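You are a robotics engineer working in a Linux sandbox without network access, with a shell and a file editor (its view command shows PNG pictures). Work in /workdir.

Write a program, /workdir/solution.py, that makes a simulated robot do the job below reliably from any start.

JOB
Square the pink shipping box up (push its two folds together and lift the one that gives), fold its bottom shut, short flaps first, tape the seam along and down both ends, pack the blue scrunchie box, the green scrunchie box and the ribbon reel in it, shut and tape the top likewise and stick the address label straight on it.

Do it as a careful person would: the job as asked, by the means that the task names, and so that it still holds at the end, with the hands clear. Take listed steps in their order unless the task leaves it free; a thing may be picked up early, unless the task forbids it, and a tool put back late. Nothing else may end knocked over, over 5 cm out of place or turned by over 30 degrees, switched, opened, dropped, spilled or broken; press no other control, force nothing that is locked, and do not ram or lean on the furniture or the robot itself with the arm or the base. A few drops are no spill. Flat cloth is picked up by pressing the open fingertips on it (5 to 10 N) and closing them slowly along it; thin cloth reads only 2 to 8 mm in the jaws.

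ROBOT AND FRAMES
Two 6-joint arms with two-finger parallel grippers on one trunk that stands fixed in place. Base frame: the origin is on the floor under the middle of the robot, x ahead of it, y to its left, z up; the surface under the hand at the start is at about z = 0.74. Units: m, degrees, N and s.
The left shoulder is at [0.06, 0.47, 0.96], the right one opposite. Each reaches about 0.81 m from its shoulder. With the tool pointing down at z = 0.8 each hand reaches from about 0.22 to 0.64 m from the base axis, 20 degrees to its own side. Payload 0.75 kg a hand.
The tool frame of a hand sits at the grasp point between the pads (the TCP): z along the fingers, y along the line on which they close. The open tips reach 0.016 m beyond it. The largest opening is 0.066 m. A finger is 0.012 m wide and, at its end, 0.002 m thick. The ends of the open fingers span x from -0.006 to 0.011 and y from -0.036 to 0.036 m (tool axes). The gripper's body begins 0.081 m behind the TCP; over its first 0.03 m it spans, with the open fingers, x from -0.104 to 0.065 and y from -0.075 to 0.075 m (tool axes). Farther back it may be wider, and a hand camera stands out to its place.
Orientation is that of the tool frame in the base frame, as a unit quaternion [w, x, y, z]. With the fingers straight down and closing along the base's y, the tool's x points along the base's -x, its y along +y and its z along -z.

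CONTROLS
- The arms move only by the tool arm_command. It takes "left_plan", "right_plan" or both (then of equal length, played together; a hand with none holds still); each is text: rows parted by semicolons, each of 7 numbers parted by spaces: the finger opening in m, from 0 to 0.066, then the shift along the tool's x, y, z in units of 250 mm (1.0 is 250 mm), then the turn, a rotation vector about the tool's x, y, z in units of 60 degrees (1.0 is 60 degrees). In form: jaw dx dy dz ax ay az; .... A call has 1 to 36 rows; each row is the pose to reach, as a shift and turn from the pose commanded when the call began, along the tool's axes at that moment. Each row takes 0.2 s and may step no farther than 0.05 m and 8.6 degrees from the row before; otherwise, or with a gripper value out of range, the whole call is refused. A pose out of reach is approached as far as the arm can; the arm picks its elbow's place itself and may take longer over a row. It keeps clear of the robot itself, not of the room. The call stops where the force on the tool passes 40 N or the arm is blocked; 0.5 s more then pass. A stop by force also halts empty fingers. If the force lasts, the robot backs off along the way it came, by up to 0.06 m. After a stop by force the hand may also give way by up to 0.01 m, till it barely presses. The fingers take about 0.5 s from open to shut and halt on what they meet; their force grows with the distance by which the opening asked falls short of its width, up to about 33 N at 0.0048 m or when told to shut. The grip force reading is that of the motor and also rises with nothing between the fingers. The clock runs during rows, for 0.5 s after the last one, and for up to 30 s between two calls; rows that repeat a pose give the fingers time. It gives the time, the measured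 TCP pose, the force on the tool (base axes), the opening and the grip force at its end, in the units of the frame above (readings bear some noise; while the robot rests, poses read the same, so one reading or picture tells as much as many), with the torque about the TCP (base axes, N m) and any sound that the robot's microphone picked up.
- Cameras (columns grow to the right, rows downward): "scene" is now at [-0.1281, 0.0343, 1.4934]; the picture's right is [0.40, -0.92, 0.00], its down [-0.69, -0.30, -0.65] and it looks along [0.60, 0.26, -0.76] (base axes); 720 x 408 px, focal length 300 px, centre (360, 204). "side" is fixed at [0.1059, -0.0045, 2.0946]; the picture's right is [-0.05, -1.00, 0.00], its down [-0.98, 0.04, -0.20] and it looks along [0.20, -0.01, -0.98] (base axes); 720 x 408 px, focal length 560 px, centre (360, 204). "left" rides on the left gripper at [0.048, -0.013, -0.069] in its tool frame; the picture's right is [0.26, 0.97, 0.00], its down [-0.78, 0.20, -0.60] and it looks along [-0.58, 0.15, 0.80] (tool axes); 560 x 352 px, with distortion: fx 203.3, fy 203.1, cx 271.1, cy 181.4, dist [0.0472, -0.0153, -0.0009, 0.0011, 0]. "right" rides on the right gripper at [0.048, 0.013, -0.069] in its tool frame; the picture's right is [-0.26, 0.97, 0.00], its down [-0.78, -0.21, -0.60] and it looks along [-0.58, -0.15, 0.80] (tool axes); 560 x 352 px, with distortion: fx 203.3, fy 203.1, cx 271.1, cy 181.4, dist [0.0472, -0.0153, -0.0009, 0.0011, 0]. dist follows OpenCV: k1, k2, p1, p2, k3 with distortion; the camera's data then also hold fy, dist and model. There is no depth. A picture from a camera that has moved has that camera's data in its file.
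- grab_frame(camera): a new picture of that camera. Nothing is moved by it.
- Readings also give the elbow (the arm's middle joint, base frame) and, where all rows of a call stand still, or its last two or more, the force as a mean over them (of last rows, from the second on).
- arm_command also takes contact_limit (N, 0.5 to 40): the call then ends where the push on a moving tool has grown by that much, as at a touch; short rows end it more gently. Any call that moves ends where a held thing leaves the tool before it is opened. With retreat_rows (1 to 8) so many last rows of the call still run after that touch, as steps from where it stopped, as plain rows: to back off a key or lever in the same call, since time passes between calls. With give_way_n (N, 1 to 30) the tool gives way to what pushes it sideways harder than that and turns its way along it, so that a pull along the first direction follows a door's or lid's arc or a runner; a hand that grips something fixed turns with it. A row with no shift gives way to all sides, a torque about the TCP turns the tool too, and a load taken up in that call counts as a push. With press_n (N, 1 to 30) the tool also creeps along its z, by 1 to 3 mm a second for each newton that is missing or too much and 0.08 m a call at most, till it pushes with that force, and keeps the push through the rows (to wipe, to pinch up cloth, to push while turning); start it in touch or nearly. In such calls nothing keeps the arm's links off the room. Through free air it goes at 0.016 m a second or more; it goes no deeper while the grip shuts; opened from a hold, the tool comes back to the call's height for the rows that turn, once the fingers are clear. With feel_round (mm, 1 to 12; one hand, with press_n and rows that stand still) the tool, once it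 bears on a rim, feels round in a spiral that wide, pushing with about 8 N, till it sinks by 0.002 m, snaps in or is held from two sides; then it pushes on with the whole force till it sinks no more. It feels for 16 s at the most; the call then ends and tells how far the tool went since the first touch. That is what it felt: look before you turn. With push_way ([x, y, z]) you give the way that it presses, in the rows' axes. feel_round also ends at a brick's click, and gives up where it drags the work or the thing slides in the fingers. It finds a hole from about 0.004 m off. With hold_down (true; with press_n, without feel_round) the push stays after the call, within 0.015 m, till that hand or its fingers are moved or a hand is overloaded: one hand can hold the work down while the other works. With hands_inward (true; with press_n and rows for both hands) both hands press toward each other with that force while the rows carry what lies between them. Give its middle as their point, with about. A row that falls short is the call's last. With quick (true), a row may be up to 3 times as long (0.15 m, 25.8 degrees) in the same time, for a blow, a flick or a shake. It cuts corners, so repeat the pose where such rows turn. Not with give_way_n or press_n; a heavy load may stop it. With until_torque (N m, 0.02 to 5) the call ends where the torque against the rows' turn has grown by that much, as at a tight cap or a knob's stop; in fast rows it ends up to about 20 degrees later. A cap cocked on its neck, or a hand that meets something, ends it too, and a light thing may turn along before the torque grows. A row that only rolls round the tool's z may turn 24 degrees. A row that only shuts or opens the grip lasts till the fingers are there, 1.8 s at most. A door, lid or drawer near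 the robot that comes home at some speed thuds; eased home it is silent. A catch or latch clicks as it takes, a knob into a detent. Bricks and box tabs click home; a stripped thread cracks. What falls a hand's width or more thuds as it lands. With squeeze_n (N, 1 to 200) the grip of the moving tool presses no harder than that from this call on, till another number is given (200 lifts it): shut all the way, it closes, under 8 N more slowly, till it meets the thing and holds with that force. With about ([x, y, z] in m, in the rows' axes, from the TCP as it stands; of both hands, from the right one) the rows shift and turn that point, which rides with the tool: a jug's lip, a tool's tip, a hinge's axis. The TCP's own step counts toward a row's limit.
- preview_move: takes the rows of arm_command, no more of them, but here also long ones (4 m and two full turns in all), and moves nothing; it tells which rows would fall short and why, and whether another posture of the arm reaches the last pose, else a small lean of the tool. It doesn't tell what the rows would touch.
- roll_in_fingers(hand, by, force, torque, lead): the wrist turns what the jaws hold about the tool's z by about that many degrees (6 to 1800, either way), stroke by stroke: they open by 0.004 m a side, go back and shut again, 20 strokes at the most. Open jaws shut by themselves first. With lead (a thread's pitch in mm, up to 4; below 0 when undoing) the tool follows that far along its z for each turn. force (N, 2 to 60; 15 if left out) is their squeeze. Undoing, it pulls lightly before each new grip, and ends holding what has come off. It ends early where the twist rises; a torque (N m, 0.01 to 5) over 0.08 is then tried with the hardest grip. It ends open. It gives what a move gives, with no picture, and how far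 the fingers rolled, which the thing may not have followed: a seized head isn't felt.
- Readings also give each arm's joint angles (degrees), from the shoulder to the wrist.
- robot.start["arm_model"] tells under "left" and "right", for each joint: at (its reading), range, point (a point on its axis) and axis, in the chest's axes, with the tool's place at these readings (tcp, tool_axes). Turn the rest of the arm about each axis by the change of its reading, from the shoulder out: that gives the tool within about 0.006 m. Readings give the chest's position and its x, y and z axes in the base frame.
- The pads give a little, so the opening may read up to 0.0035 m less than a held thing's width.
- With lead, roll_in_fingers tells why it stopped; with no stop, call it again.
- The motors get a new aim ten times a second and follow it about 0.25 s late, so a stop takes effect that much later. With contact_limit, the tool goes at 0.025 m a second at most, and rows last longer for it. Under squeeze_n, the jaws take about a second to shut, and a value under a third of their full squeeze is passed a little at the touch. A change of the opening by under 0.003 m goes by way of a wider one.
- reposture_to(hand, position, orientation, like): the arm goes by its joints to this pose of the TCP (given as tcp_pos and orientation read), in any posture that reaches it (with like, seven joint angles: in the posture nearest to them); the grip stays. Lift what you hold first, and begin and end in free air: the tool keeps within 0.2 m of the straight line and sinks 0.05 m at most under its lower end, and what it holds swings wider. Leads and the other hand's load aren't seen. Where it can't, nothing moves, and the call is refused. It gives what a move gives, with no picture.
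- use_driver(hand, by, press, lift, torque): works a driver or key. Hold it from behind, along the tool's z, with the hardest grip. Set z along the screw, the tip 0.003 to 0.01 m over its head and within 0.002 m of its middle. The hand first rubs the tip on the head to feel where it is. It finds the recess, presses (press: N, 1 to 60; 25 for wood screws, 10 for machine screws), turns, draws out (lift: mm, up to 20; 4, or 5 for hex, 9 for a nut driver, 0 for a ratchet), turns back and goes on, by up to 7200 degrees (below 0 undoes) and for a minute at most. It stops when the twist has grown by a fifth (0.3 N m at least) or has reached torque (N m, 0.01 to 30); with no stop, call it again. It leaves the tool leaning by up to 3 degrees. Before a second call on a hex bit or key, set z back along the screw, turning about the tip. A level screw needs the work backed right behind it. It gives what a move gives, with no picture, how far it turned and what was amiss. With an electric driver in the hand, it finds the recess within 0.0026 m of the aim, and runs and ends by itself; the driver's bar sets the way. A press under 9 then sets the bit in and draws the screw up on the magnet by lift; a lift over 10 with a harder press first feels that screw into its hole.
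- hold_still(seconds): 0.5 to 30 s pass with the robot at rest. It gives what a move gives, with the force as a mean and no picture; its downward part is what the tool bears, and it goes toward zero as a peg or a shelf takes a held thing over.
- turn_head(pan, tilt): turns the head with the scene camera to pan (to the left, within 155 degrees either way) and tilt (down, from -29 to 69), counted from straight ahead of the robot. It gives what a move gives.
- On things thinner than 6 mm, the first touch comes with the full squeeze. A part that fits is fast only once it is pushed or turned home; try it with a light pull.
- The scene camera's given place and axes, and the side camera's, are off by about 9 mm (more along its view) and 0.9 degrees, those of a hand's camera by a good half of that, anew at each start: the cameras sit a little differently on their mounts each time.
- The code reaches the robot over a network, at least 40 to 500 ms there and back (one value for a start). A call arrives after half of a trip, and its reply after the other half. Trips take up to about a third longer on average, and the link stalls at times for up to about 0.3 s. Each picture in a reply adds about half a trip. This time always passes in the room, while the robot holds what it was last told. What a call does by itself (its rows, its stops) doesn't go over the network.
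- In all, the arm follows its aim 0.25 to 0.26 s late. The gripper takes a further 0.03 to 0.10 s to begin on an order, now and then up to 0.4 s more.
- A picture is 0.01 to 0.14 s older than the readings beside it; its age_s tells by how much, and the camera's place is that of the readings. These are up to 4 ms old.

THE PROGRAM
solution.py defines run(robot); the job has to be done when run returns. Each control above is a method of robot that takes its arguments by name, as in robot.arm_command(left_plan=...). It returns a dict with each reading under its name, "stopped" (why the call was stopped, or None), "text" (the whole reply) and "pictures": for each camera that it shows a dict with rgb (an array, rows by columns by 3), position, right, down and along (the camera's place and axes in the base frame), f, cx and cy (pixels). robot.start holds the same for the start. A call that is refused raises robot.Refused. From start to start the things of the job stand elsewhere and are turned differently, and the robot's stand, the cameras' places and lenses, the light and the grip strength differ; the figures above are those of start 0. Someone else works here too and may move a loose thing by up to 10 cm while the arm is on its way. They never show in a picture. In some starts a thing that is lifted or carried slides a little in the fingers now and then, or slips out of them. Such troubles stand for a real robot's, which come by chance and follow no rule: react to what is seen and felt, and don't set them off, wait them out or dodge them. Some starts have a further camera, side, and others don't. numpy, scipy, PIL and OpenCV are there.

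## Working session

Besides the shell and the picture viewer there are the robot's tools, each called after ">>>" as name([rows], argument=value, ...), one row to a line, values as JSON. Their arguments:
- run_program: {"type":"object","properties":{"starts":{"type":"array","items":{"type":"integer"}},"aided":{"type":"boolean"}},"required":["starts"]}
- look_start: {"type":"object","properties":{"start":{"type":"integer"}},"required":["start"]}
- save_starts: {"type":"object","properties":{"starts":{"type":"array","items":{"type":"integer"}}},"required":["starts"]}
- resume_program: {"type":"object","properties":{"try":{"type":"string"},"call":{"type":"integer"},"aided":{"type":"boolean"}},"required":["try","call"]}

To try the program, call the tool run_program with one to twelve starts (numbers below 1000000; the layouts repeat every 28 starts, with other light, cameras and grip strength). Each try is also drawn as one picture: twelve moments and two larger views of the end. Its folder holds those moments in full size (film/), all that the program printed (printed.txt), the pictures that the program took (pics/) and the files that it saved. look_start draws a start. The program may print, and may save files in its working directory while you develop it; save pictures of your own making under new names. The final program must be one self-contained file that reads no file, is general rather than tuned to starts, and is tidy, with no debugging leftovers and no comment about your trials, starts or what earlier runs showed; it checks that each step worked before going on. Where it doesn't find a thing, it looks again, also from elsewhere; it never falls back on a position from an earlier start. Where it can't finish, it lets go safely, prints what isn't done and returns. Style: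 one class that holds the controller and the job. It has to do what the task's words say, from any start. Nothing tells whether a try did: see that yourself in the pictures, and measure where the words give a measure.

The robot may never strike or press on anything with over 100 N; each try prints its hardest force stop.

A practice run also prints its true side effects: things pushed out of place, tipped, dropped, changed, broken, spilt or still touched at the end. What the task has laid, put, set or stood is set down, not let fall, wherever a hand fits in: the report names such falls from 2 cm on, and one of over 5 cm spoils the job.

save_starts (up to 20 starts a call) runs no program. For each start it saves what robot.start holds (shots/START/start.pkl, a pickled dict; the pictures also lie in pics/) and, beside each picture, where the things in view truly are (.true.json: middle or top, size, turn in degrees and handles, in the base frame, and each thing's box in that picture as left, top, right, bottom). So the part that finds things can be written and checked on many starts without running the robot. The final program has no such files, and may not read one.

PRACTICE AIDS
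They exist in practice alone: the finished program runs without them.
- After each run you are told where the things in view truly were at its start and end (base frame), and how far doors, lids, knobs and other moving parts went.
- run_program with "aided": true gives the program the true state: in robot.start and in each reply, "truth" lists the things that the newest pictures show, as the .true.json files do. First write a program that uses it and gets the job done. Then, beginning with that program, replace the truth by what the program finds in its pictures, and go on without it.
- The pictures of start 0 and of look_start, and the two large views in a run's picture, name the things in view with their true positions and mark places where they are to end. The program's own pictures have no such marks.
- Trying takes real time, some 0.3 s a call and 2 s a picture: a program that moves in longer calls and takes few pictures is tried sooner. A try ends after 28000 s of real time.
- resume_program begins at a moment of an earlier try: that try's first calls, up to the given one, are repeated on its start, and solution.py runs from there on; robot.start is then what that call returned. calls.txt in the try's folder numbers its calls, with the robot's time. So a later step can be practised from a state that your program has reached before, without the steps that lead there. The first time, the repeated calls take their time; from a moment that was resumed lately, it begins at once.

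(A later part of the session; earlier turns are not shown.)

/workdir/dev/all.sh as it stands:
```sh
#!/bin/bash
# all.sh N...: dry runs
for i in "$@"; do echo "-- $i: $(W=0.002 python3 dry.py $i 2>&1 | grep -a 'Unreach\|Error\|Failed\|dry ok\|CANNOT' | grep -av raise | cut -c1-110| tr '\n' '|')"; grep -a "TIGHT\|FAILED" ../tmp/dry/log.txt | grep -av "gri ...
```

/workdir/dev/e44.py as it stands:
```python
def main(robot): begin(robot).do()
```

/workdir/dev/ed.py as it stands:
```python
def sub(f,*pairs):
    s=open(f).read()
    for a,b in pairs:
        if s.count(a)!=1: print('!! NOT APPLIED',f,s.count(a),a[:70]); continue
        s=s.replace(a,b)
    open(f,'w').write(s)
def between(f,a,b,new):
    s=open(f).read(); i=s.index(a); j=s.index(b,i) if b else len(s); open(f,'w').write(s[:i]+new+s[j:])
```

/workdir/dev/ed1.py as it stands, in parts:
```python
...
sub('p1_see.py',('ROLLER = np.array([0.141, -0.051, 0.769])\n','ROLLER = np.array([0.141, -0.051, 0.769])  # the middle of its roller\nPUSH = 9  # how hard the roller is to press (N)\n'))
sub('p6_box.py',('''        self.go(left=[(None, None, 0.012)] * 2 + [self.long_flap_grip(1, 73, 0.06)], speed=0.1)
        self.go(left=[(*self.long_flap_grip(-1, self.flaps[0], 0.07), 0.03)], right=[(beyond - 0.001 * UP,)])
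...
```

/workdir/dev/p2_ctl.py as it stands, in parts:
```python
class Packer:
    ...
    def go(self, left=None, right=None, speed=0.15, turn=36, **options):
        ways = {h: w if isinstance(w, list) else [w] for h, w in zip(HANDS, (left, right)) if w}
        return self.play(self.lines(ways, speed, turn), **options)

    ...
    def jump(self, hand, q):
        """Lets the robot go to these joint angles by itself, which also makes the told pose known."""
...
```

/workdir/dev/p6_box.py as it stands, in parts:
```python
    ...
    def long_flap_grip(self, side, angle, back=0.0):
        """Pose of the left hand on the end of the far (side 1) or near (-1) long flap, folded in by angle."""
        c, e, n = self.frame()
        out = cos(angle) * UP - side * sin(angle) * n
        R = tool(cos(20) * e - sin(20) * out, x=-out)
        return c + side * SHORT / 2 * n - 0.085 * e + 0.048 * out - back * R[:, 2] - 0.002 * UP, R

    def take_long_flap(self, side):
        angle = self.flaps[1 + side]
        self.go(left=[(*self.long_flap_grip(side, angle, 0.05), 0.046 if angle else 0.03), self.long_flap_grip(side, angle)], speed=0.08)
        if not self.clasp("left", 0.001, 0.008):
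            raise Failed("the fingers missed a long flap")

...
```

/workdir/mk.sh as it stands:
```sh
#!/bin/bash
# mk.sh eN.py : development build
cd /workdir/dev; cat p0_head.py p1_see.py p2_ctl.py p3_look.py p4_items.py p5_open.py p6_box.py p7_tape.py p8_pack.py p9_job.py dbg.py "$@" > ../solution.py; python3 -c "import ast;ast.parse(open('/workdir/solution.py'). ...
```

```bash
cd /workdir/dev; cat > f9.py <<'E'
from ed import sub
sub('p6_box.py',('''        angle = self.flaps[1 + side]
        self.go(left=[(*self.long_flap_grip(side, angle, 0.05)''','''        angle = self.flaps[1 + side]
        if "left" in self.unsure:
            self.jump("left", self.joints["left"])
        self.go(left=[(*self.long_flap_grip(side, angle, 0.05)'''))
E
python3 f9.py; cat p5_open.py p7_tape.py
```

```text
    # ------------------------------------------------------------------ opening the box

    def fold_poses(self, flat, heights, gaps, angle=0.0):
        """Poses of the shut fingers at the flat box's folds, the right one raised on its arc by angle.
        They lean so that a corner of their tips bears on each crease: only there does a push open the box."""
        e, n = heading(flat[2]), heading(flat[2] + 90)
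        c, corner = vec(*flat[:2], TABLE), vec(-0.002, 0, 0.016)
        lean, aside = np.interp(angle, (24, 48), (21, 28)), np.interp(flat[2], (-110, -75), (0.4, 0.1))
        left, right = tool(sin(lean) * e - cos(lean) * UP + aside * n, x=-e), tool(-sin(14) * e - cos(14) * UP, x=e)
        arc = SHORT * ((cos(angle) - 1) * e + sin(angle) * UP)
        return ((c - (0.18 + gaps[0]) * e + (0.011 * sin(lean) + heights[0]) * UP - left @ corner, left),
                (c + (0.18 + gaps[1]) * e + arc + (0.011 * sin(14) + heights[1]) * UP - right @ corner, right))

    def flap_grip(self, place, slant):
        """Pose of the right hand on the upper near flap of the opened box, as it lies, and the pose before that."""
        e, n = heading(place[2]), heading(place[2] + 90)
        p = vec(*place[:2], TABLE + 0.008) + SHORT * (cos(place[3]) * e + sin(place[3]) * UP) - 0.105 * n
        R = tool(cos(28) * heading(place[2] + 90 + slant) - sin(28) * UP, y=UP)
        return (p - 0.036 / cos(slant) * heading(place[2] + 90 + slant) + 0.003 * UP, R), (p, R)

    def flap_slant(self, place):
        """The room for the right hand at the opened box's flap, and the best slant to come in at."""
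        return max((min(self.fits("right", self.flap_grip(place, slant), jaw=0.055, ignore=("flat box", "table")), 0.02)
                    - 1e-4 * abs(slant - 58), slant) for slant in (58, 50, 42))

    def room_to_open(self, flat):
        """The least room that the hands have to open the flat box at this place and to take it up."""
        poses = zip(HANDS, *(self.fold_poses(flat, (0, 0), (gap, gap)) for gap in (0.013, -0.01)))
        room = min(self.fits(hand, way, jaw=0, ignore=("flat box", "table"), stretch=0.57) for hand, *way in poses)
        front = flat[:2] - 0.075 * heading(flat[2])[:2]
        return room if room < -0.01 else min(room, self.flap_slant(vec(*front, flat[2], 27))[0])

    def flat_gap(self, flat):
        """How far the flat box at this place keeps from other things and from the table's ends."""
        rim = [(u, v, 0.0) for u in np.linspace(-0.18, 0.18, 19) for v in np.linspace(-0.123, 0.123, 13)]
        rim = vec(*flat[:2], 0.75) + np.array(rim) @ rz(flat[2]).T
        gaps = [gap_to(wall, rim).min() for name, walls in self.walls.items() if name not in ("flat box", "table") for wall in walls]
        return min(*gaps, self.leaflet + 0.01 - rim[:, 0].max(), flat[0] - self.edges[0] - 0.09)

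    def pressing(self, hand, touch, flat, height):
        """Pose of shut fingers over the flat box; touch says how far along and across it, and with what lean."""
        along, across, lean = touch
        top = np.interp(along, (-0.15, -0.03), (0.7473, 0.7535))
        spot = vec(*flat[:2], top + height + 0.0055 * sin(lean)) + rz(flat[2]) @ vec(along, across, 0)
        home = unit((SHOULDER[hand] - spot) * (1, 1, 0))
        R = tool(-cos(lean) * UP - sin(lean) * home, x=home)
        return spot - R @ TIP, R, 0.0

    def flat_goal(self, yaws):
        """Where to slide the flat box so that both hands can work on it."""
        flat = self.things["flat box"]
        least = min(self.flat_gap(flat), 0.008)

        def merit(goal):
            gaps = [self.flat_gap(flat + part * (goal - flat)) - least for part in (0.3, 0.6)]
            crowding = min(self.flat_gap(goal) - 0.012, 0) + 0.5 * min(*gaps, 0)
            room = np.clip(self.room_to_open(goal), -0.05, 0.02) if crowding > -0.02 else -0.05
            return room + crowding - np.linalg.norm((goal - FLAT_PLACE) * (0.05, 0.05, 0.0004))

        return max((vec(*goal) for goal in product(np.arange(0.35, 0.45, 0.015), np.arange(-0.26, -0.05, 0.015), yaws)), key=merit)

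    def slide_flat(self, touches, goal):
        """Slides the flat box under the fingertips of the hands whose touches (see pressing) are given."""
        def poses(*steps):
            flat = self.things["flat box"]
            return {h: [self.pressing(h, touch, flat + part * (goal - flat), height) for part, height in steps] for h, touch in touches.items()}

        self.jaw.update(dict.fromkeys(touches, 0.0))
        self.bring(**{hand: way[0] for hand, way in poses((0, 0.05)).items()})
        if self.sees_flat(touches):
            self.go(**poses((0, 0.012), (0, -0.004), (0.33, -0.004), (0.67, -0.004), (1, -0.004), (1, 0.05)), speed=0.055)
            self.put_on_map("flat box", goal)
            if len(touches) == 2 and self.sees_flat(touches):
                return
        self.withdraw(*HANDS)
        self.survey("flat box")

    def sees_flat(self, hands):
        """Measures the flat box with these hands' cameras; true if it is about where it was thought to be."""
        was = self.things["flat box"]
        views = [self.look(hand) for hand in hands]
        place, _, agree = fit([(view, *THINGS["flat box"][4][0]) for view in views], was, (0.01, 0.01, 3), (24, 12, 6, 3, 2))
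        if agree.mean() < 0.18 or np.linalg.norm(place[:2] - was[:2]) > 0.03:
            return False
        self.put_on_map("flat box", place)
        return True

    def place_flat(self):
        """Slides the flat box to where it is opened; where the left hand cannot reach it, the right one draws it alone."""
        def within_reach(hand, touches):
            return (touch for touch in touches if self.fits(
                hand, [self.pressing(hand, touch, place, 0) for place in (flat, goal)], jaw=0, ignore=("flat box", "table")) > 0.004)

        for _ in range(5):
            flat = self.things["flat box"]
            goal = self.flat_goal(FLAT_PLACE[2] + vec(0, -7, 7))
            if abs(flat[2] - goal[2]) < 6 and self.room_to_open(flat) > min(0.012, self.room_to_open(goal) - 0.004):
                return
            left = next(within_reach("left", product([-0.15], [0], (10, 20, 30, 40))), None)
            if left:
                self.slide_flat({"left": left, "right": (0.06, 0, 0)}, goal)
            else:
                touches = product(np.arange(-0.12, 0.13, 0.03), (-0.035, 0, 0.035), (0, 20))
                touches = sorted(touches, key=lambda touch: swerve(flat, goal, touch))
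                self.slide_flat({"right": next(within_reach("right", touches), touches[0])}, goal)

    def open_flat(self, attempt):
        """Pushes the flat box's folds together and lifts the one that gives, so far that the box stays open."""
        push, height, aside = ((15, 0.005, 0.011), (20, 0.0035, 0.014), (22, 0.006, 0.014))[attempt % 3]
        self.survey("flat box", *ITEMS, "gun")
        self.clear_table()
        self.place_flat()
        self.save("c")
        self.jaw.update(left=0.0, right=0.0)
        was = self.things["flat box"]
        self.bring(*self.fold_poses(was, (0.05, 0.05), (0.01, 0.01)))
        if not self.sees_flat(HANDS):
            raise Failed("the flat box is no longer where it was")
        flat = self.things["flat box"]
        flat = (flat + was) / 2 if np.linalg.norm(flat[:2] - was[:2]) < 0.009 else flat
        e = heading(flat[2])
        self.both([self.fold_poses(flat, (over, over), (aside, aside)) for over in (0.015, -0.005)], speed=0.04)
        heights = vec(-0.005, self.short("right")[2] - 0.005 + height)
        against = -aside - 0.002  # the right fingers push the box up to the left ones

        def poses(gap, push, angle=0.0):
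            left, right = self.fold_poses(flat, heights, (aside, gap), angle)
            return (*left, 0.0, 0.6 * push * e), (*right, 0.0, -push * e)

        self.both([poses(aside, 0), poses(0.006, 0)], speed=0.03)
        heights[1] -= self.short("right")[2]
        self.both([poses(against, 0), poses(against, push)], speed=0.03)
        before = self.span()
        self.note("pushed")
        gave = self.both([poses(against, push, angle) for angle in range(3, 25, 3)], speed=0.02) and 0.005 < before - self.span() < 0.02
        self.note("lifted %.1f" % (1e3 * (before - self.span())))
        if not gave:
            self.both([poses(against, 4), poses(aside, 0)], speed=0.06)
            raise Failed("the flat box's fold does not give")
        self.both([poses(against, 8, angle) for angle in (33, 48, 60, 68)], speed=0.1)
        self.wait(4)
        self.note("raised")
        p = self.aim("right")[0]
        self.go(left=(None, None, None, FREE), right=[(p + 0.016 * e + 0.006 * UP, None, None, FREE), (p + 0.06 * e + 0.06 * UP,)], speed=0.05)
        self.shift("left", 0.1 * UP - 0.015 * e)
        self.walls["flat box"] = [(*flat, 0.36, 0.246, 0.82)]
        self.park(*HANDS)
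        self.box = self.see_box(lying_carton, vec(*(flat[:2] - (0.068 + aside) * e[:2]), flat[2], 26), (0.015, 0.015, 4, 8))
        if self.box[3] < 15:
            raise Failed("the box has fallen flat again")

    def stand_up(self, attempt):
        """Takes the opened box by a bottom flap and stands it on its top flaps."""
        if attempt:
            self.box = self.see_box(lying_carton, self.box, (0.015, 0.015, 4, 4))
        slant = self.flap_slant(self.box)[1]
        before, _ = self.flap_grip(self.box, slant)
        self.jaw["right"] = 0.055
        self.bring(right=(before[0] + 0.06 * UP, before[1]))
        self.box = self.see_box(lying_carton, self.box, (0.01, 0.01, 3, 3), ("scene", "right"))
        before, (p, R) = self.flap_grip(self.box, slant)
        self.go(right=[before, (p, R)], speed=0.06)
        if not self.clasp("right", 0.001, 0.012):
            self.go(right=[(None, None, 0.055)] * 2 + [before], speed=0.06)
            raise Failed("the fingers missed the bottom flap")
        self.note("flap w%.1f" % (1e3 * self.width("right")))
        place = vec(*STANDING_PLACE, self.box[3])
        e, n = heading(place[2]), heading(place[2] + 90)
        down = vec(*place[:2], TABLE + 0.226) + SHORT / 2 * heading(place[2] + place[3])
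        hanging = tool(-cos(slant) * UP - sin(slant) * e, y=n)
        self.carry("right", "box", 0.001, [(p + 0.1 * UP,), (p + 0.16 * UP,), (down + 0.035 * UP, hanging)], speed=0.1, turn=25)
        self.note("hanging")
        self.carry("right", "box", 0.001, [(down - 0.003 * UP,)], speed=0.04)
        self.note("down")
        back = down - 0.06 * hanging[:, 2]
        self.go(right=[(None, None, 0.03)] * 2 + [(back,), (back + 0.05 * UP,)], speed=0.08)
        del self.things["flat box"], self.walls["flat box"]
        self.set_box(place)
        self.park("right")
        self.see_standing(doubt=1.5)

    # ------------------------------------------------------------------ taping

    def gun_grip_at(self, place):
        """Pose of the right hand on the handle of a gun that lies at this place."""
        u = heading(place[2])
        return vec(*place[:2], 0) + rz(place[2]) @ GUN_GRIP, tool(cos(GUN_PITCH) * u - sin(GUN_PITCH) * UP, x=-u)

    def gun_is_handy(self):
        place = self.things["gun"]
        p, R = self.gun_grip_at(place)
        poses = [(p - 0.06 * R[:, 2] + 0.06 * UP, R @ ry(-10)), (p, R), (p + 0.12 * UP, R @ ry(-20))]
        postures = [inverse("right", *pose, RAISED) for pose in poses]
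        return (abs(wrap(place[2] - GUN_PLACE[2])) < 55 and place[0] > 0.31
                and all(q is not None and within_limits(q, 3) for q in postures))

    def way_to_fetch_gun(self):
        """Poses that take the gun's handle from above, and lay it down nearer and as far turned as the wrist allows."""
        place = self.things["gun"]
        out = unit((vec(*place[:2], 0) - SHOULDER["right"]) * (1, 1, 0))
        for share, tilt, flip in product((1, 0.6, 0.3, 0), (0, 12, 24, 34), (1, -1)):
            R = tool(sin(tilt) * out - cos(tilt) * UP, x=flip * heading(place[2]))
            turns = np.linspace(0, share * wrap(GUN_PLACE[2] - place[2], 360), 5)
            spots = [(place, 0.08, 0), (place, 0, 0), (place, 0.06, 0), *((GUN_PLACE, 0.06, turn) for turn in turns),
                     (GUN_PLACE, 0.001, turns[-1])]
            way = [(vec(*at[:2], up) + rz(place[2] + turn) @ GUN_GRIP, rz(turn) @ R) for at, up, turn in spots]
            if self.fits("right", way, stretch=0.595) > -1:
                return way
        raise Spoilt("the tape gun lies out of reach")

    def fetch_gun(self):
        over, on, *way = self.way_to_fetch_gun()
        self.jaw["right"] = OPEN
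        self.bring(right=over)
        if not self.go(right=on, speed=0.06) or not self.clasp("right", 0.017, 0.034):
            raise Failed("the fingers missed the tape gun's handle")
        self.carry("right", "tape gun", 0.015, way, speed=0.08, turn=24)
        self.grip("right", OPEN)
        self.shift("right", 0.08 * UP)
        self.park("right")
        self.survey("gun", hands=["right"])

    def take_gun(self, attempt):
        if attempt or "gun" not in self.walls:
            self.survey("gun", hands=["right"])
        for _ in range(3):
            if not self.gun_is_handy():
                self.fetch_gun()
        seen = self.things["gun"]
        p, R = self.gun_grip_at(seen)
        self.jaw["right"] = 0.05
        self.bring(right=(p - 0.06 * R[:, 2] + 0.06 * UP, R @ ry(-10)), raised=True)
        if not self.confirm("gun", self.look("right")) or np.linalg.norm(self.things["gun"][:2] - seen[:2]) > 0.02:
            raise Failed("the tape gun is no longer where it was")
        self.err("gun")
        place = self.things["gun"]
        p, R = self.gun_grip_at(place)
        self.move("right", p - 0.045 * R[:, 2], R, speed=0.1)
        self.learn("right")
        if not self.move("right", p, speed=0.06) or not self.clasp("right", 0.019, 0.025):
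            raise Failed("the fingers missed the tape gun's handle")
        self.gun_axes = R.T @ rz(place[2]) @ ry(3)
        if self.gun_home is None:
            self.gun_home = place
        body = np.vstack([*gun_handle((0, 0, 0)), gun_roll((0, 0, 0))[0][::3], ROLLER + 0.027 * UP, ROLLER - 0.027 * UP])
        self.carried["right"] = 0.3, self.gun_axes @ vec(0.07, 0.015, 0), (body - GUN_GRIP) @ self.gun_axes.T
        self.contact["right"] = self.gun_axes @ (ROLLER - GUN_GRIP)
        del self.walls["gun"]
        self.carry("right", "tape gun", 0.015, [(p + 0.02 * UP,), (p + 0.12 * UP, R @ ry(-20))], speed=0.08)

    def return_gun(self):
        """Lays the gun back where it first lay, unless it has left the hand."""
        p, R = self.gun_grip_at(self.gun_home)
        self.bring(right=(p + 0.12 * UP, R @ ry(-20)), raised=True)
        if self.width("right") > 0.015:
            self.go(right=[(p + 0.02 * UP, R), (p + 0.001 * UP,)], speed=0.06)
            self.carried["right"] = None
            self.grip("right", 0.05)
            self.go(right=[(p - 0.05 * R[:, 2],), (p - 0.06 * R[:, 2] + 0.1 * UP, R @ ry(-15))])
            self.put_on_map("gun", self.gun_home)
        self.carried["right"], self.contact["right"] = None, TIP

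    def gun_pose(self, along, height, lean, against=0.0, down=0.0):
        """Way point of the right hand that has the roller's middle this far along the seam and over the flaps,
        and pushes with it along the seam and down. The gun is turned off square only as far as the arm needs."""
        c, e, n = self.frame()
        square = np.column_stack([sin(lean) * e - cos(lean) * UP, cos(lean) * e + sin(lean) * UP, -n]) @ self.gun_axes.T
        for turn in range(10):
            R = rz(-turn * np.sign(along)) @ square
            p = c + along * e + (0.003 + height) * UP - R @ self.contact["right"]
            q = inverse("right", p, R, RAISED)
            if q is not None and q[2] > 28 and q[3] > 0 and within_limits(q - self.offset["right"], 2):
                break
        return p, R, None, against * e - down * UP

    def see_held_gun(self):
        """Measures how the gun sits in the hand: it may have turned both ways, and slid along and across its handle."""
        view, (p, R) = self.look("scene"), self.here("right")

        def axes(slip):
            return self.gun_axes @ ry(slip[0]) @ rz(slip[1])

        def placed(points, slip):
            return p + slip[4:] + (points - GUN_GRIP + vec(slip[2], 0, slip[3])) @ (R @ axes(slip)).T

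        terms = [(view, hue, lambda slip, shape=shape: [placed(solid, slip) for solid in shape((0, 0, 0))])
                 for hue, shape in ((red, gun_handle), (amber, gun_tape))]
        best, slip = np.zeros(2), None
        for turn, slide in ((0, 0), (-7, 0), (7, 0), (0, 0.01), (0, -0.01)):
            found, _, agree = fit(terms, (turn, 0, 0, slide, 0, 0, 0), (5, 1.2, 0.006, 0.005, 0.0025, 0.0025, 0.0025), (12, 8, 5, 3, 2))
            if agree.sum() > best.sum() + 0.05:
                best, slip = agree, found
            if best.min() > 0.5:
                break
        self.gun_note(slip, best, placed)
        if best.mean() > 0.3:
            self.contact["right"] = (placed(ROLLER, slip) - p) @ R
            self.gun_axes = axes(slip)

    def steer(self, spots, speed):
        """Takes the roller through these spots (see gun_pose); after a stop it goes on without pushing."""
        way = [self.gun_pose(*spot) for spot in spots]
        for _ in range(3):
            if self.go(right=way, speed=speed, turn=15):
                return
            self.ease_off("right")
            if self.carried["right"] and self.width("right") < 0.015:
                self.carried["right"] = None
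                return
            passed = np.argmin([np.linalg.norm(p - self.aim("right")[0]) for p, *_ in way])
            way, speed = [(p, R, None, FREE) for p, R, *_ in way[passed:]], 0.7 * speed
        raise Failed("the tape gun meets something")

    def roll(self, *spots, speed=0.035):
        """Steers the roller; true if tape is heard to come off the roll."""
        before = len(self.heard)
        self.steer(spots, speed)
        self.roll_note()
        if self.width("right") < 0.015:
            raise Failed("the tape gun has left the hand")
        return "rip" in self.heard[before:]

    def lift_gun(self):
        """Takes the gun off the box, wherever it is, and back past the left hand."""
        along, height = self.roller()
        if along < -END + 0.02 and height < 0.002:
            self.steer([(-END - 0.028, height + 0.003, 56), (-END - 0.036, height + 0.016, 35), (-END - 0.032, 0.04, 20)], 0.035)
        else:
            out = along + 0.02 * (height < 0.004)
            self.steer([(out, height + 0.008, 15), (out, 0.05, 15)], 0.06)
        self.steer([(0, 0.06, 20), (0.1, 0.06, 10)][int(along > 0):], 0.08)

    def tape_right_end(self):
        """Rolls up the right end. The gun gives in the fingers, so the hand goes deeper till the tape takes."""
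        self.roll((END + 0.038, 0.03, 10), (END + 0.034, -0.047, 10), speed=0.08)
        self.learn("right")
        for wall in END + vec(0.01, -0.002, -0.012):
            if self.roll((wall, -0.047, 10), (wall, -0.047, 10, -PUSH), (wall, -0.018, 10, -PUSH)):
                return self.roll((wall - 0.002, -0.01, 10, -PUSH), (wall - 0.002, -0.001, 10, -PUSH))
            self.roll((END + 0.03, -0.02, 10), (END + 0.03, -0.047, 10), speed=0.06)
        raise Failed("the tape does not take on the right end")

    def roller(self):
        """How far the roller's middle is along the seam and over the flaps."""
        (c, e, _), (p, R) = self.frame(), self.here("right")
        return np.array([e, UP]) @ (p + R @ self.contact["right"] - c - 0.003 * UP)

    def lags(self, along, height):
        """How far the roller has stayed behind and sunk below this spot."""
        return (self.roller() - (along, height)) @ (1, -1)

    def tape_over_rim(self, top):
        """Lifts the roller over the right rim and rolls halfway along the seam, with the gun so upright that pressing
        draws the roller on. Gives the height at which it bears well on the flaps."""
        self.heard = []
        self.roll((END + 0.011, 0.018, 10), (END + 0.011, 0.03, 9))
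        self.see_standing()
        for spot in END - vec(0.012, 0.022, 0.032):
            self.roll((spot + 0.003, 0.03, 8), (spot, 0.018, 8), (spot, top, 8), (spot, top, 8, 0, PUSH))
            if self.lags(spot, top) < 0.01:
                break
            self.roll((END + 0.014, top, 8), (END + 0.014, 0.03, 8))
        else:
            raise Failed("the roller drops off the rim")
        top = min(top, self.roller()[1] - 0.003)
        laid = self.roll((spot, top, 8, 0, PUSH + 2), (0.028, top, 8, 0, PUSH + 2))
        if not laid or self.lags(0.028, top) > 0.014 or self.see_standing() > 0.025:
            raise Failed("the roller does not lay the tape along the seam")
        return top

    def tape_seam(self, top):
        """The left hand makes room, and the gun rolls on past the seam's end, as the roller may trail."""
        c, e, n = self.frame()
        slant = tool(0.65 * e - 0.55 * n - 0.52 * UP, x=-UP)
        spot = c - 0.05 * e + 0.056 * n + 0.003 * UP - slant @ TIP
        self.shift("left", 0.04 * UP)
        self.go(left=[(spot + 0.035 * UP, slant, 0.0)])
        self.go(left=[(spot + 0.012 * UP,), (spot,), (spot, None, None, -20 * UP)], speed=0.05)
        self.see_standing()
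        self.roll((-0.06, top, 13, 0, PUSH), (-END + 0.005, top - 0.001, 20, 0, PUSH), (-END - 0.04, top, 20, 0, PUSH / 2))

    def tape_left_end(self):
        """Rolls down the left end, with the gun leant far over: so it presses harder, and its blade keeps off the box.
        True if the tape came this far in one piece."""
        self.roll((-END - 0.042, 0.008, 30), (-END - 0.034, 0.004, 52), (-END - 0.022, -0.008, 68))
        whole = "snap" not in self.heard
        wall, high = -END - 0.003, -0.009
        for _ in range(3):
            laid = self.roll((wall, high, 76), (wall, high, 76, PUSH), (wall, high / 2 - 0.015, 74, PUSH), (wall, -0.03, 71, PUSH),
                             (wall, -0.039, 68, PUSH), (wall - 0.006, -0.039, 67))
            on_rim = self.roller()[1] > -0.03
            if laid and not on_rim:
                break
            wall, high = (wall, high - 0.008) if on_rim else (wall + 0.0095, high)
            self.roll((-END - 0.022, -0.035, 66), (-END - 0.022, high + 0.004, 68))
        return whole

    def press_flaps(self):
        """Has the left hand press so hard that the long flaps lie flat."""
        for push, allowed in ((22, 0.004), (30, 0.008)):
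            if self.go(left=(None, None, None, -push * UP)) and self.short("left")[2] < allowed:
                return
        raise Failed("the long flaps do not lie flat")

    def begin_tape(self, top, attempt):
        """With the left hand holding the flaps: takes the gun and lays the strip's right half (see tape_over_rim)."""
        self.take_gun(attempt)
        with self.holding_gun():
            self.bring(right=self.gun_pose(END + 0.037, 0.055, 10), raised=True)
            self.see_held_gun()
            self.press_flaps()
            self.see_standing()
            self.save("t%d" % self.upright)
            self.tape_right_end()
            return self.tape_over_rim(top)

    @contextmanager
    def holding_gun(self):
        """Puts the gun back where the work with it fails."""
        try:
            yield
        except Failed:
            self.lift_gun()
            self.return_gun()
            raise

    def tape_missing(self):
        """The parts of the box that are no yellower along their middle than beside it."""
        c, e, n = self.frame()
        self.jaw.update(dict.fromkeys(HANDS, OPEN))
        self.bring(*[(c - 0.18 * inward + 0.085 * UP, tool(cos(70) * inward - sin(70) * UP, x=-inward)) for inward in (e, -e)])
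        views = {hand: self.look(hand) for hand in HANDS}
        self.park(*HANDS)
        self.see_standing()
        c, e, n = self.frame()
        parts = {"seam": (self.look("scene"), c + np.outer(np.linspace(-0.09, 0.09, 19), e) + 0.004 * UP)}
        for hand in HANDS:
            parts[hand + " end"] = views[hand], c + MIRROR[hand] * END * e - np.outer(np.linspace(0.012, 0.03, 5), UP)

        def taped(view, line):
            blues = np.array([view.share(lambda r, b, light: b, line + aside * n) for aside in (-0.042, 0.042, -0.005, 0, 0.005)])
            return blues[:2].max(0) - blues[2:].mean(0) > 0.22

        log('   tape', *('%s %s' % (k, ''.join('%d' % x for x in taped(*part))) for k, part in parts.items()))
        return [name for name, part in parts.items() if taped(*part).mean() < 0.9]

    def hold_seam_anew(self):
        """Sets the left hand on the shut flaps again, and draws the box back to where it is taped."""
        self.see_standing(doubt=2)
        hold, slant = self.seam_hold()
        self.jaw["left"] = OPEN
        self.bring(left=(hold + 0.08 * UP, slant), raised=True)
        self.go(left=[(hold + 0.012 * UP,), (hold,), (hold, None, None, -12 * UP)], speed=0.06)
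        self.set_box((*TAPING_PLACE, self.box[3]))
        hold, slant = self.seam_hold()
        self.go(left=[(hold, slant), (hold + 0.004 * UP,), (hold,)], speed=0.04, turn=10)

    def tape(self, attempt):
        """Lays one strip over the shut flaps and down both ends, and puts the gun back."""
        if attempt:
            self.hold_seam_anew()
        top = self.persist(partial(self.begin_tape, 0.006 - 0.002 * attempt), ["right"])
        with self.holding_gun():
            self.tape_seam(top)
            whole = self.tape_left_end()
        self.lift_gun()
        self.shift("left", 0.06 * UP)
        self.return_gun()
        missing = self.tape_missing()
        if missing:
            raise Failed("no tape is seen on the " + " and the ".join(missing))
        if not whole:
            raise Failed("the tape tore on the way")
```

```bash
cd /workdir/dev; ../mk.sh e44.py; time ./all.sh 0; cd /workdir; python3 final.py; cp solution.py dev/clean2.py; grep -n "note\|log(\|save(\|truth\|print(" solution.py
```

```text
-- 0: dry ok, t 556|
unused {'_', '__init__'}
undefined set()
self.? set()
 unused in dark {'b'}
 unused in calibrate {'attempt'}
 unused in turn_over {'attempt'}
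2067 lines, longest 158
259:def footprint(name, place):
270:    _, _, yaw, length, width, _ = footprint(name, place)[0]
466:        tints = np.log(found[:, [0, 2]] / found[:, 1:2])
536:    return hue(np.log(c[..., 0] / c[..., 1]), np.log(c[..., 2] / c[..., 1]), colours.mean(-1))
944:        self.things[name], self.walls[name] = place, footprint(name, place)
950:        """Searches a view for a thing, and notes its place."""
1201:        body = brick(*footprint(name, self.things[name])[0][:5], 0.034)
2041:                print(f"Try {attempt + 1}: {trouble}.")
2060:                print(f"Stopped, as {trouble}. Not done: {', '.join(name for name, _ in steps[done:])}.")
2062:        print("The box is packed, taped and labelled.")
real	0m8.839s
user	0m8.853s
sys	0m0.139s
```

>>> run_program(starts=[329,330,331,333,334,335,336,338,341,343,347,349])

```text
start 329: the program ran to its end; ended at 779 s after 324 calls; force stops 0; side effects: none; picture: runs/098_start329/film.png
truly, at the start (base frame, m): pink shipping box middle [0.42, -0.095, 0.742], turned -95.0 degrees; scrunchie box middle [0.372, 0.221, 0.757], turned -132.0 degrees; pink shipping box inside top [0.378, -0.092, 0.818], turned -95.0 degrees; scrunchie box middle [0.276, 0.091, 0.757], turned 98.0 degrees; ribbon reel middle [0.464, 0.075, 0.753], turned 130.0 degrees; address label middle [0.54, 0.195, 0.816], turned -95.0 degrees; pink shipping box left bottom flap middle [0.34, -0.058, 0.748], turned to 0.0 degrees (shut 90.0, open 0.0); pink shipping box front bottom flap middle [0.334, -0.088, 0.742], turned to 0.0 degrees (shut 90.0, open 0.0); pink shipping box left wall middle [0.422, -0.065, 0.748], turned to 2.0 degrees (shut 90.0, open 0.0); pink shipping box back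 bottom flap middle [0.321, -0.237, 0.751], turned to 0.0 degrees (shut 90.0, open 0.0); pink shipping box back wall middle [0.407, -0.245, 0.751], turned to 178.0 degrees (shut 90.0, open 0.0); pink shipping box left top flap middle [0.505, -0.073, 0.748], turned to 0.0 degrees (shut 90.0, open 0.0); label feeder middle [0.593, 0.19, 0.777], turned -95.0 degrees; pink shipping box front top flap middle [0.506, -0.103, 0.742], turned to 0.0 degrees (shut 90.0, open 0.0); pink shipping box back top flap middle [0.493, -0.252, 0.751], turned to 0.0 degrees (shut 90.0, open 0.0)
truly, at the end (base frame, m): pink shipping box middle [0.415, -0.169, 0.79], turned -67.0 degrees; scrunchie box middle [0.373, -0.235, 0.764], turned -154.0 degrees; pink shipping box inside top [0.344, -0.2, 0.748], turned -67.0 degrees; scrunchie box middle [0.345, -0.165, 0.764], turned -159.0 degrees; ribbon reel middle [0.372, -0.188, 0.794], turned 159.0 degrees; address label middle [0.318, -0.216, 0.84], turned -157.0 degrees; pink shipping box right top flap middle [0.372, -0.266, 0.834], turned to 89.9 degrees (shut 90.0, open 0.0); pink shipping box back top flap middle [0.312, -0.221, 0.838], turned to 90.2 degrees (shut 90.0, open 0.0); red tape gun middle [0.358, -0.429, 0.769], turned 3.0 degrees; pink shipping box right wall middle [0.388, -0.301, 0.79], turned to 87.4 degrees (shut 90.0, open 0.0); pink shipping box back wall middle [0.277, -0.236, 0.79], turned to 92.6 degrees (shut 90.0, open 0.0); pink shipping box front top flap middle [0.38, -0.184, 0.838], turned to 90.2 degrees (shut 90.0, open 0.0); pink shipping box left top flap middle [0.32, -0.139, 0.834], turned to 89.9 degrees (shut 90.0, open 0.0); pink shipping box back bottom flap middle [0.312, -0.221, 0.742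], turned to 90.0 degrees (shut 90.0, open 0.0); yellow rag middle [0.494, 0.608, 0.863], its own corners [[0.404, 0.68, 0.863], [0.422, 0.523, 0.863], [0.578, 0.538, 0.866], [0.561, 0.694, 0.863]], 100% lying open; small gear middle [0.317, -0.672, 0.762], turned -90.0 degrees
truly, parts that move: pink shipping box left bottom flap turns from 90 (shut) to 0 (open) degrees: 0 at the start, -0.1 to 138.9 on the way, 89.7 at the end; pink shipping box front bottom flap turns from 90 (shut) to 0 (open) degrees: 0 at the start, -0.6 to 90.3 on the way, 90 at the end; pink shipping box left wall turns from 90 (shut) to 0 (open) degrees: 2 at the start, 2 to 135 on the way, 87.4 at the end; pink shipping box back bottom flap turns from 90 (shut) to 0 (open) degrees: 0 at the start, -10.5 to 90.3 on the way, 90 at the end; pink shipping box back wall turns from 90 (shut) to 0 (open) degrees: 178 at the start, 45 to 178 on the way, 92.6 at the end; pink shipping box left top flap turns from 90 (shut) to 0 (open) degrees: 0 at the start, -0.7 to 129.4 on the way, 89.9 at the end; pink shipping box front top flap turns from 90 (shut) to 0 (open) degrees: 0 at the start, -0.3 to 90.3 on the way, 90.2 at the end; pink shipping box back top flap turns from 90 (shut) to 0 (open) degrees: 0 at the start, -2 to 90.3 on the way, 90.2 at the end
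The box is packed, taped and labelled.

start 330: the program ran to its end; ended at 809 s after 341 calls; force stops 0; side effects: none; picture: runs/098_start330/film.png
truly, at the start (base frame, m): pink shipping box middle [0.388, -0.084, 0.742], turned -72.0 degrees; scrunchie box middle [0.436, 0.257, 0.757], turned -49.0 degrees; pink shipping box inside top [0.348, -0.097, 0.818], turned -72.0 degrees; scrunchie box middle [0.39, 0.129, 0.757], turned -168.0 degrees; ribbon reel middle [0.523, 0.092, 0.753], turned -25.0 degrees; address label middle [0.523, 0.225, 0.816], turned -96.0 degrees; pink shipping box left bottom flap middle [0.3, -0.081, 0.748], turned to 0.0 degrees (shut 90.0, open 0.0); pink shipping box front bottom flap middle [0.305, -0.111, 0.742], turned to 0.0 degrees (shut 90.0, open 0.0); pink shipping box left wall middle [0.378, -0.056, 0.748], turned to 2.0 degrees (shut 90.0, open 0.0); pink shipping box back bottom flap middle [0.352, -0.254, 0.751], turned to 0.0 degrees (shut 90.0, open 0.0); pink shipping box back wall middle [0.434, -0.227, 0.751], turned to 178.0 degrees (shut 90.0, open 0.0); pink shipping box left top flap middle [0.457, -0.03, 0.748], turned to 0.0 degrees (shut 90.0, open 0.0); pink shipping box front top flap middle [0.47, -0.057, 0.742], turned to 0.0 degrees (shut 90.0, open 0.0); pink shipping box back top flap middle [0.516, -0.2, 0.751], turned to 0.0 degrees (shut 90.0, open 0.0); label feeder middle [0.576, 0.22, 0.777], turned -96.0 degrees; red tape gun middle [0.391, -0.426, 0.769], turned 11.0 degrees
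truly, at the end (base frame, m): pink shipping box middle [0.418, -0.168, 0.79], turned -66.0 degrees; scrunchie box middle [0.384, -0.236, 0.764], turned 21.0 degrees; pink shipping box inside top [0.348, -0.199, 0.748], turned -66.0 degrees; scrunchie box middle [0.347, -0.17, 0.764], turned 24.0 degrees; ribbon reel middle [0.376, -0.189, 0.794], turned -2.0 degrees; address label middle [0.321, -0.214, 0.84], turned -156.0 degrees; pink shipping box right top flap middle [0.375, -0.263, 0.834], turned to 89.9 degrees (shut 90.0, open 0.0); pink shipping box back top flap middle [0.313, -0.217, 0.838], turned to 90.2 degrees (shut 90.0, open 0.0); pink shipping box right wall middle [0.391, -0.298, 0.79], turned to 88.8 degrees (shut 90.0, open 0.0); pink shipping box back wall middle [0.278, -0.232, 0.79], turned to 91.2 degrees (shut 90.0, open 0.0); red tape gun middle [0.398, -0.428, 0.769], turned 9.0 degrees; pink shipping box front top flap middle [0.383, -0.183, 0.838], turned to 90.2 degrees (shut 90.0, open 0.0); pink shipping box left top flap middle [0.321, -0.137, 0.834], turned to 89.9 degrees (shut 90.0, open 0.0); pink shipping box back bottom flap middle [0.313, -0.217, 0.742], turned to 90.0 degrees (shut 90.0, open 0.0); yellow rag middle [0.494, 0.608, 0.863], its own corners [[0.404, 0.68, 0.863], [0.422, 0.523, 0.863], [0.578, 0.538, 0.866], [0.561, 0.694, 0.863]], 100% lying open; small gear middle [0.317, -0.672, 0.762], turned -90.0 degrees
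truly, parts that move: pink shipping box left bottom flap turns from 90 (shut) to 0 (open) degrees: 0 at the start, -0.4 to 135.4 on the way, 89.7 at the end; pink shipping box front bottom flap turns from 90 (shut) to 0 (open) degrees: 0 at the start, -0.9 to 90.3 on the way, 90 at the end; pink shipping box left wall turns from 90 (shut) to 0 (open) degrees: 2 at the start, 2 to 135 on the way, 88.8 at the end; pink shipping box back bottom flap turns from 90 (shut) to 0 (open) degrees: 0 at the start, -8.8 to 90.4 on the way, 90 at the end; pink shipping box back wall turns from 90 (shut) to 0 (open) degrees: 178 at the start, 45 to 178 on the way, 91.2 at the end; pink shipping box left top flap turns from 90 (shut) to 0 (open) degrees: 0 at the start, -1.4 to 129.5 on the way, 89.9 at the end; pink shipping box front top flap turns from 90 (shut) to 0 (open) degrees: 0 at the start, 0 to 90.3 on the way, 90.2 at the end; pink shipping box back top flap turns from 90 (shut) to 0 (open) degrees: 0 at the start, -1.5 to 90.3 on the way, 90.2 at the end
The box is packed, taped and labelled.

start 331: the program ran to its end; ended at 1080 s after 476 calls; force stops 2, the hardest at 41 N; side effects: tw idler was pushed out of place; tw pillar0 was pushed out of place; tw pillar1 was pushed out of place; picture: runs/098_start331/film.png
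truly, at the start (base frame, m): pink shipping box middle [0.405, -0.154, 0.742], turned -73.0 degrees; scrunchie box middle [0.303, 0.136, 0.757], turned 20.0 degrees; pink shipping box inside top [0.365, -0.167, 0.818], turned -73.0 degrees; scrunchie box middle [0.431, 0.075, 0.757], turned -85.0 degrees; ribbon reel middle [0.473, 0.233, 0.753], turned 172.0 degrees; address label middle [0.535, 0.054, 0.816], turned -89.0 degrees; pink shipping box left bottom flap middle [0.317, -0.15, 0.748], turned to 0.0 degrees (shut 90.0, open 0.0); pink shipping box front bottom flap middle [0.323, -0.18, 0.742], turned to 0.0 degrees (shut 90.0, open 0.0); pink shipping box left wall middle [0.396, -0.125, 0.748], turned to 2.0 degrees (shut 90.0, open 0.0); pink shipping box left top flap middle [0.475, -0.101, 0.748], turned to 0.0 degrees (shut 90.0, open 0.0); pink shipping box back bottom flap middle [0.367, -0.323, 0.751], turned to 0.0 degrees (shut 90.0, open 0.0); pink shipping box front top flap middle [0.488, -0.129, 0.742], turned to 0.0 degrees (shut 90.0, open 0.0); pink shipping box back wall middle [0.449, -0.297, 0.751], turned to 178.0 degrees (shut 90.0, open 0.0); pink shipping box back top flap middle [0.532, -0.272, 0.751], turned to 0.0 degrees (shut 90.0, open 0.0); label feeder middle [0.588, 0.055, 0.777], turned -89.0 degrees
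truly, at the end (base frame, m): pink shipping box middle [0.415, -0.145, 0.79], turned -68.0 degrees; scrunchie box middle [0.372, -0.213, 0.764], turned -158.0 degrees; pink shipping box inside top [0.344, -0.175, 0.748], turned -68.0 degrees; scrunchie box middle [0.345, -0.146, 0.763], turned 22.0 degrees; ribbon reel middle [0.369, -0.167, 0.794], turned 176.0 degrees; address label middle [0.535, 0.054, 0.816], turned -89.0 degrees; pink shipping box back top flap middle [0.301, -0.192, 0.861], turned to 52.8 degrees (shut 90.0, open 0.0); pink shipping box right top flap middle [0.37, -0.238, 0.836], turned to 87.2 degrees (shut 90.0, open 0.0); pink shipping box right wall middle [0.384, -0.273, 0.79], turned to 90.0 degrees (shut 90.0, open 0.0); bridge pillar middle [0.31, -0.532, 0.757], turned -85.0 degrees; bridge pillar middle [0.295, -0.554, 0.756], turned -29.0 degrees; pink shipping box front top flap middle [0.387, -0.157, 0.861], turned to 52.7 degrees (shut 90.0, open 0.0); pink shipping box back wall middle [0.273, -0.204, 0.79], turned to 90.0 degrees (shut 90.0, open 0.0); pink shipping box right bottom flap middle [0.37, -0.238, 0.745], turned to 89.7 degrees (shut 90.0, open 0.0); pink shipping box left top flap middle [0.317, -0.111, 0.836], turned to 87.3 degrees (shut 90.0, open 0.0); yellow rag middle [0.543, 0.558, 0.863], its own corners [[0.454, 0.63, 0.863], [0.472, 0.473, 0.863], [0.628, 0.488, 0.866], [0.611, 0.644, 0.863]], 100% lying open
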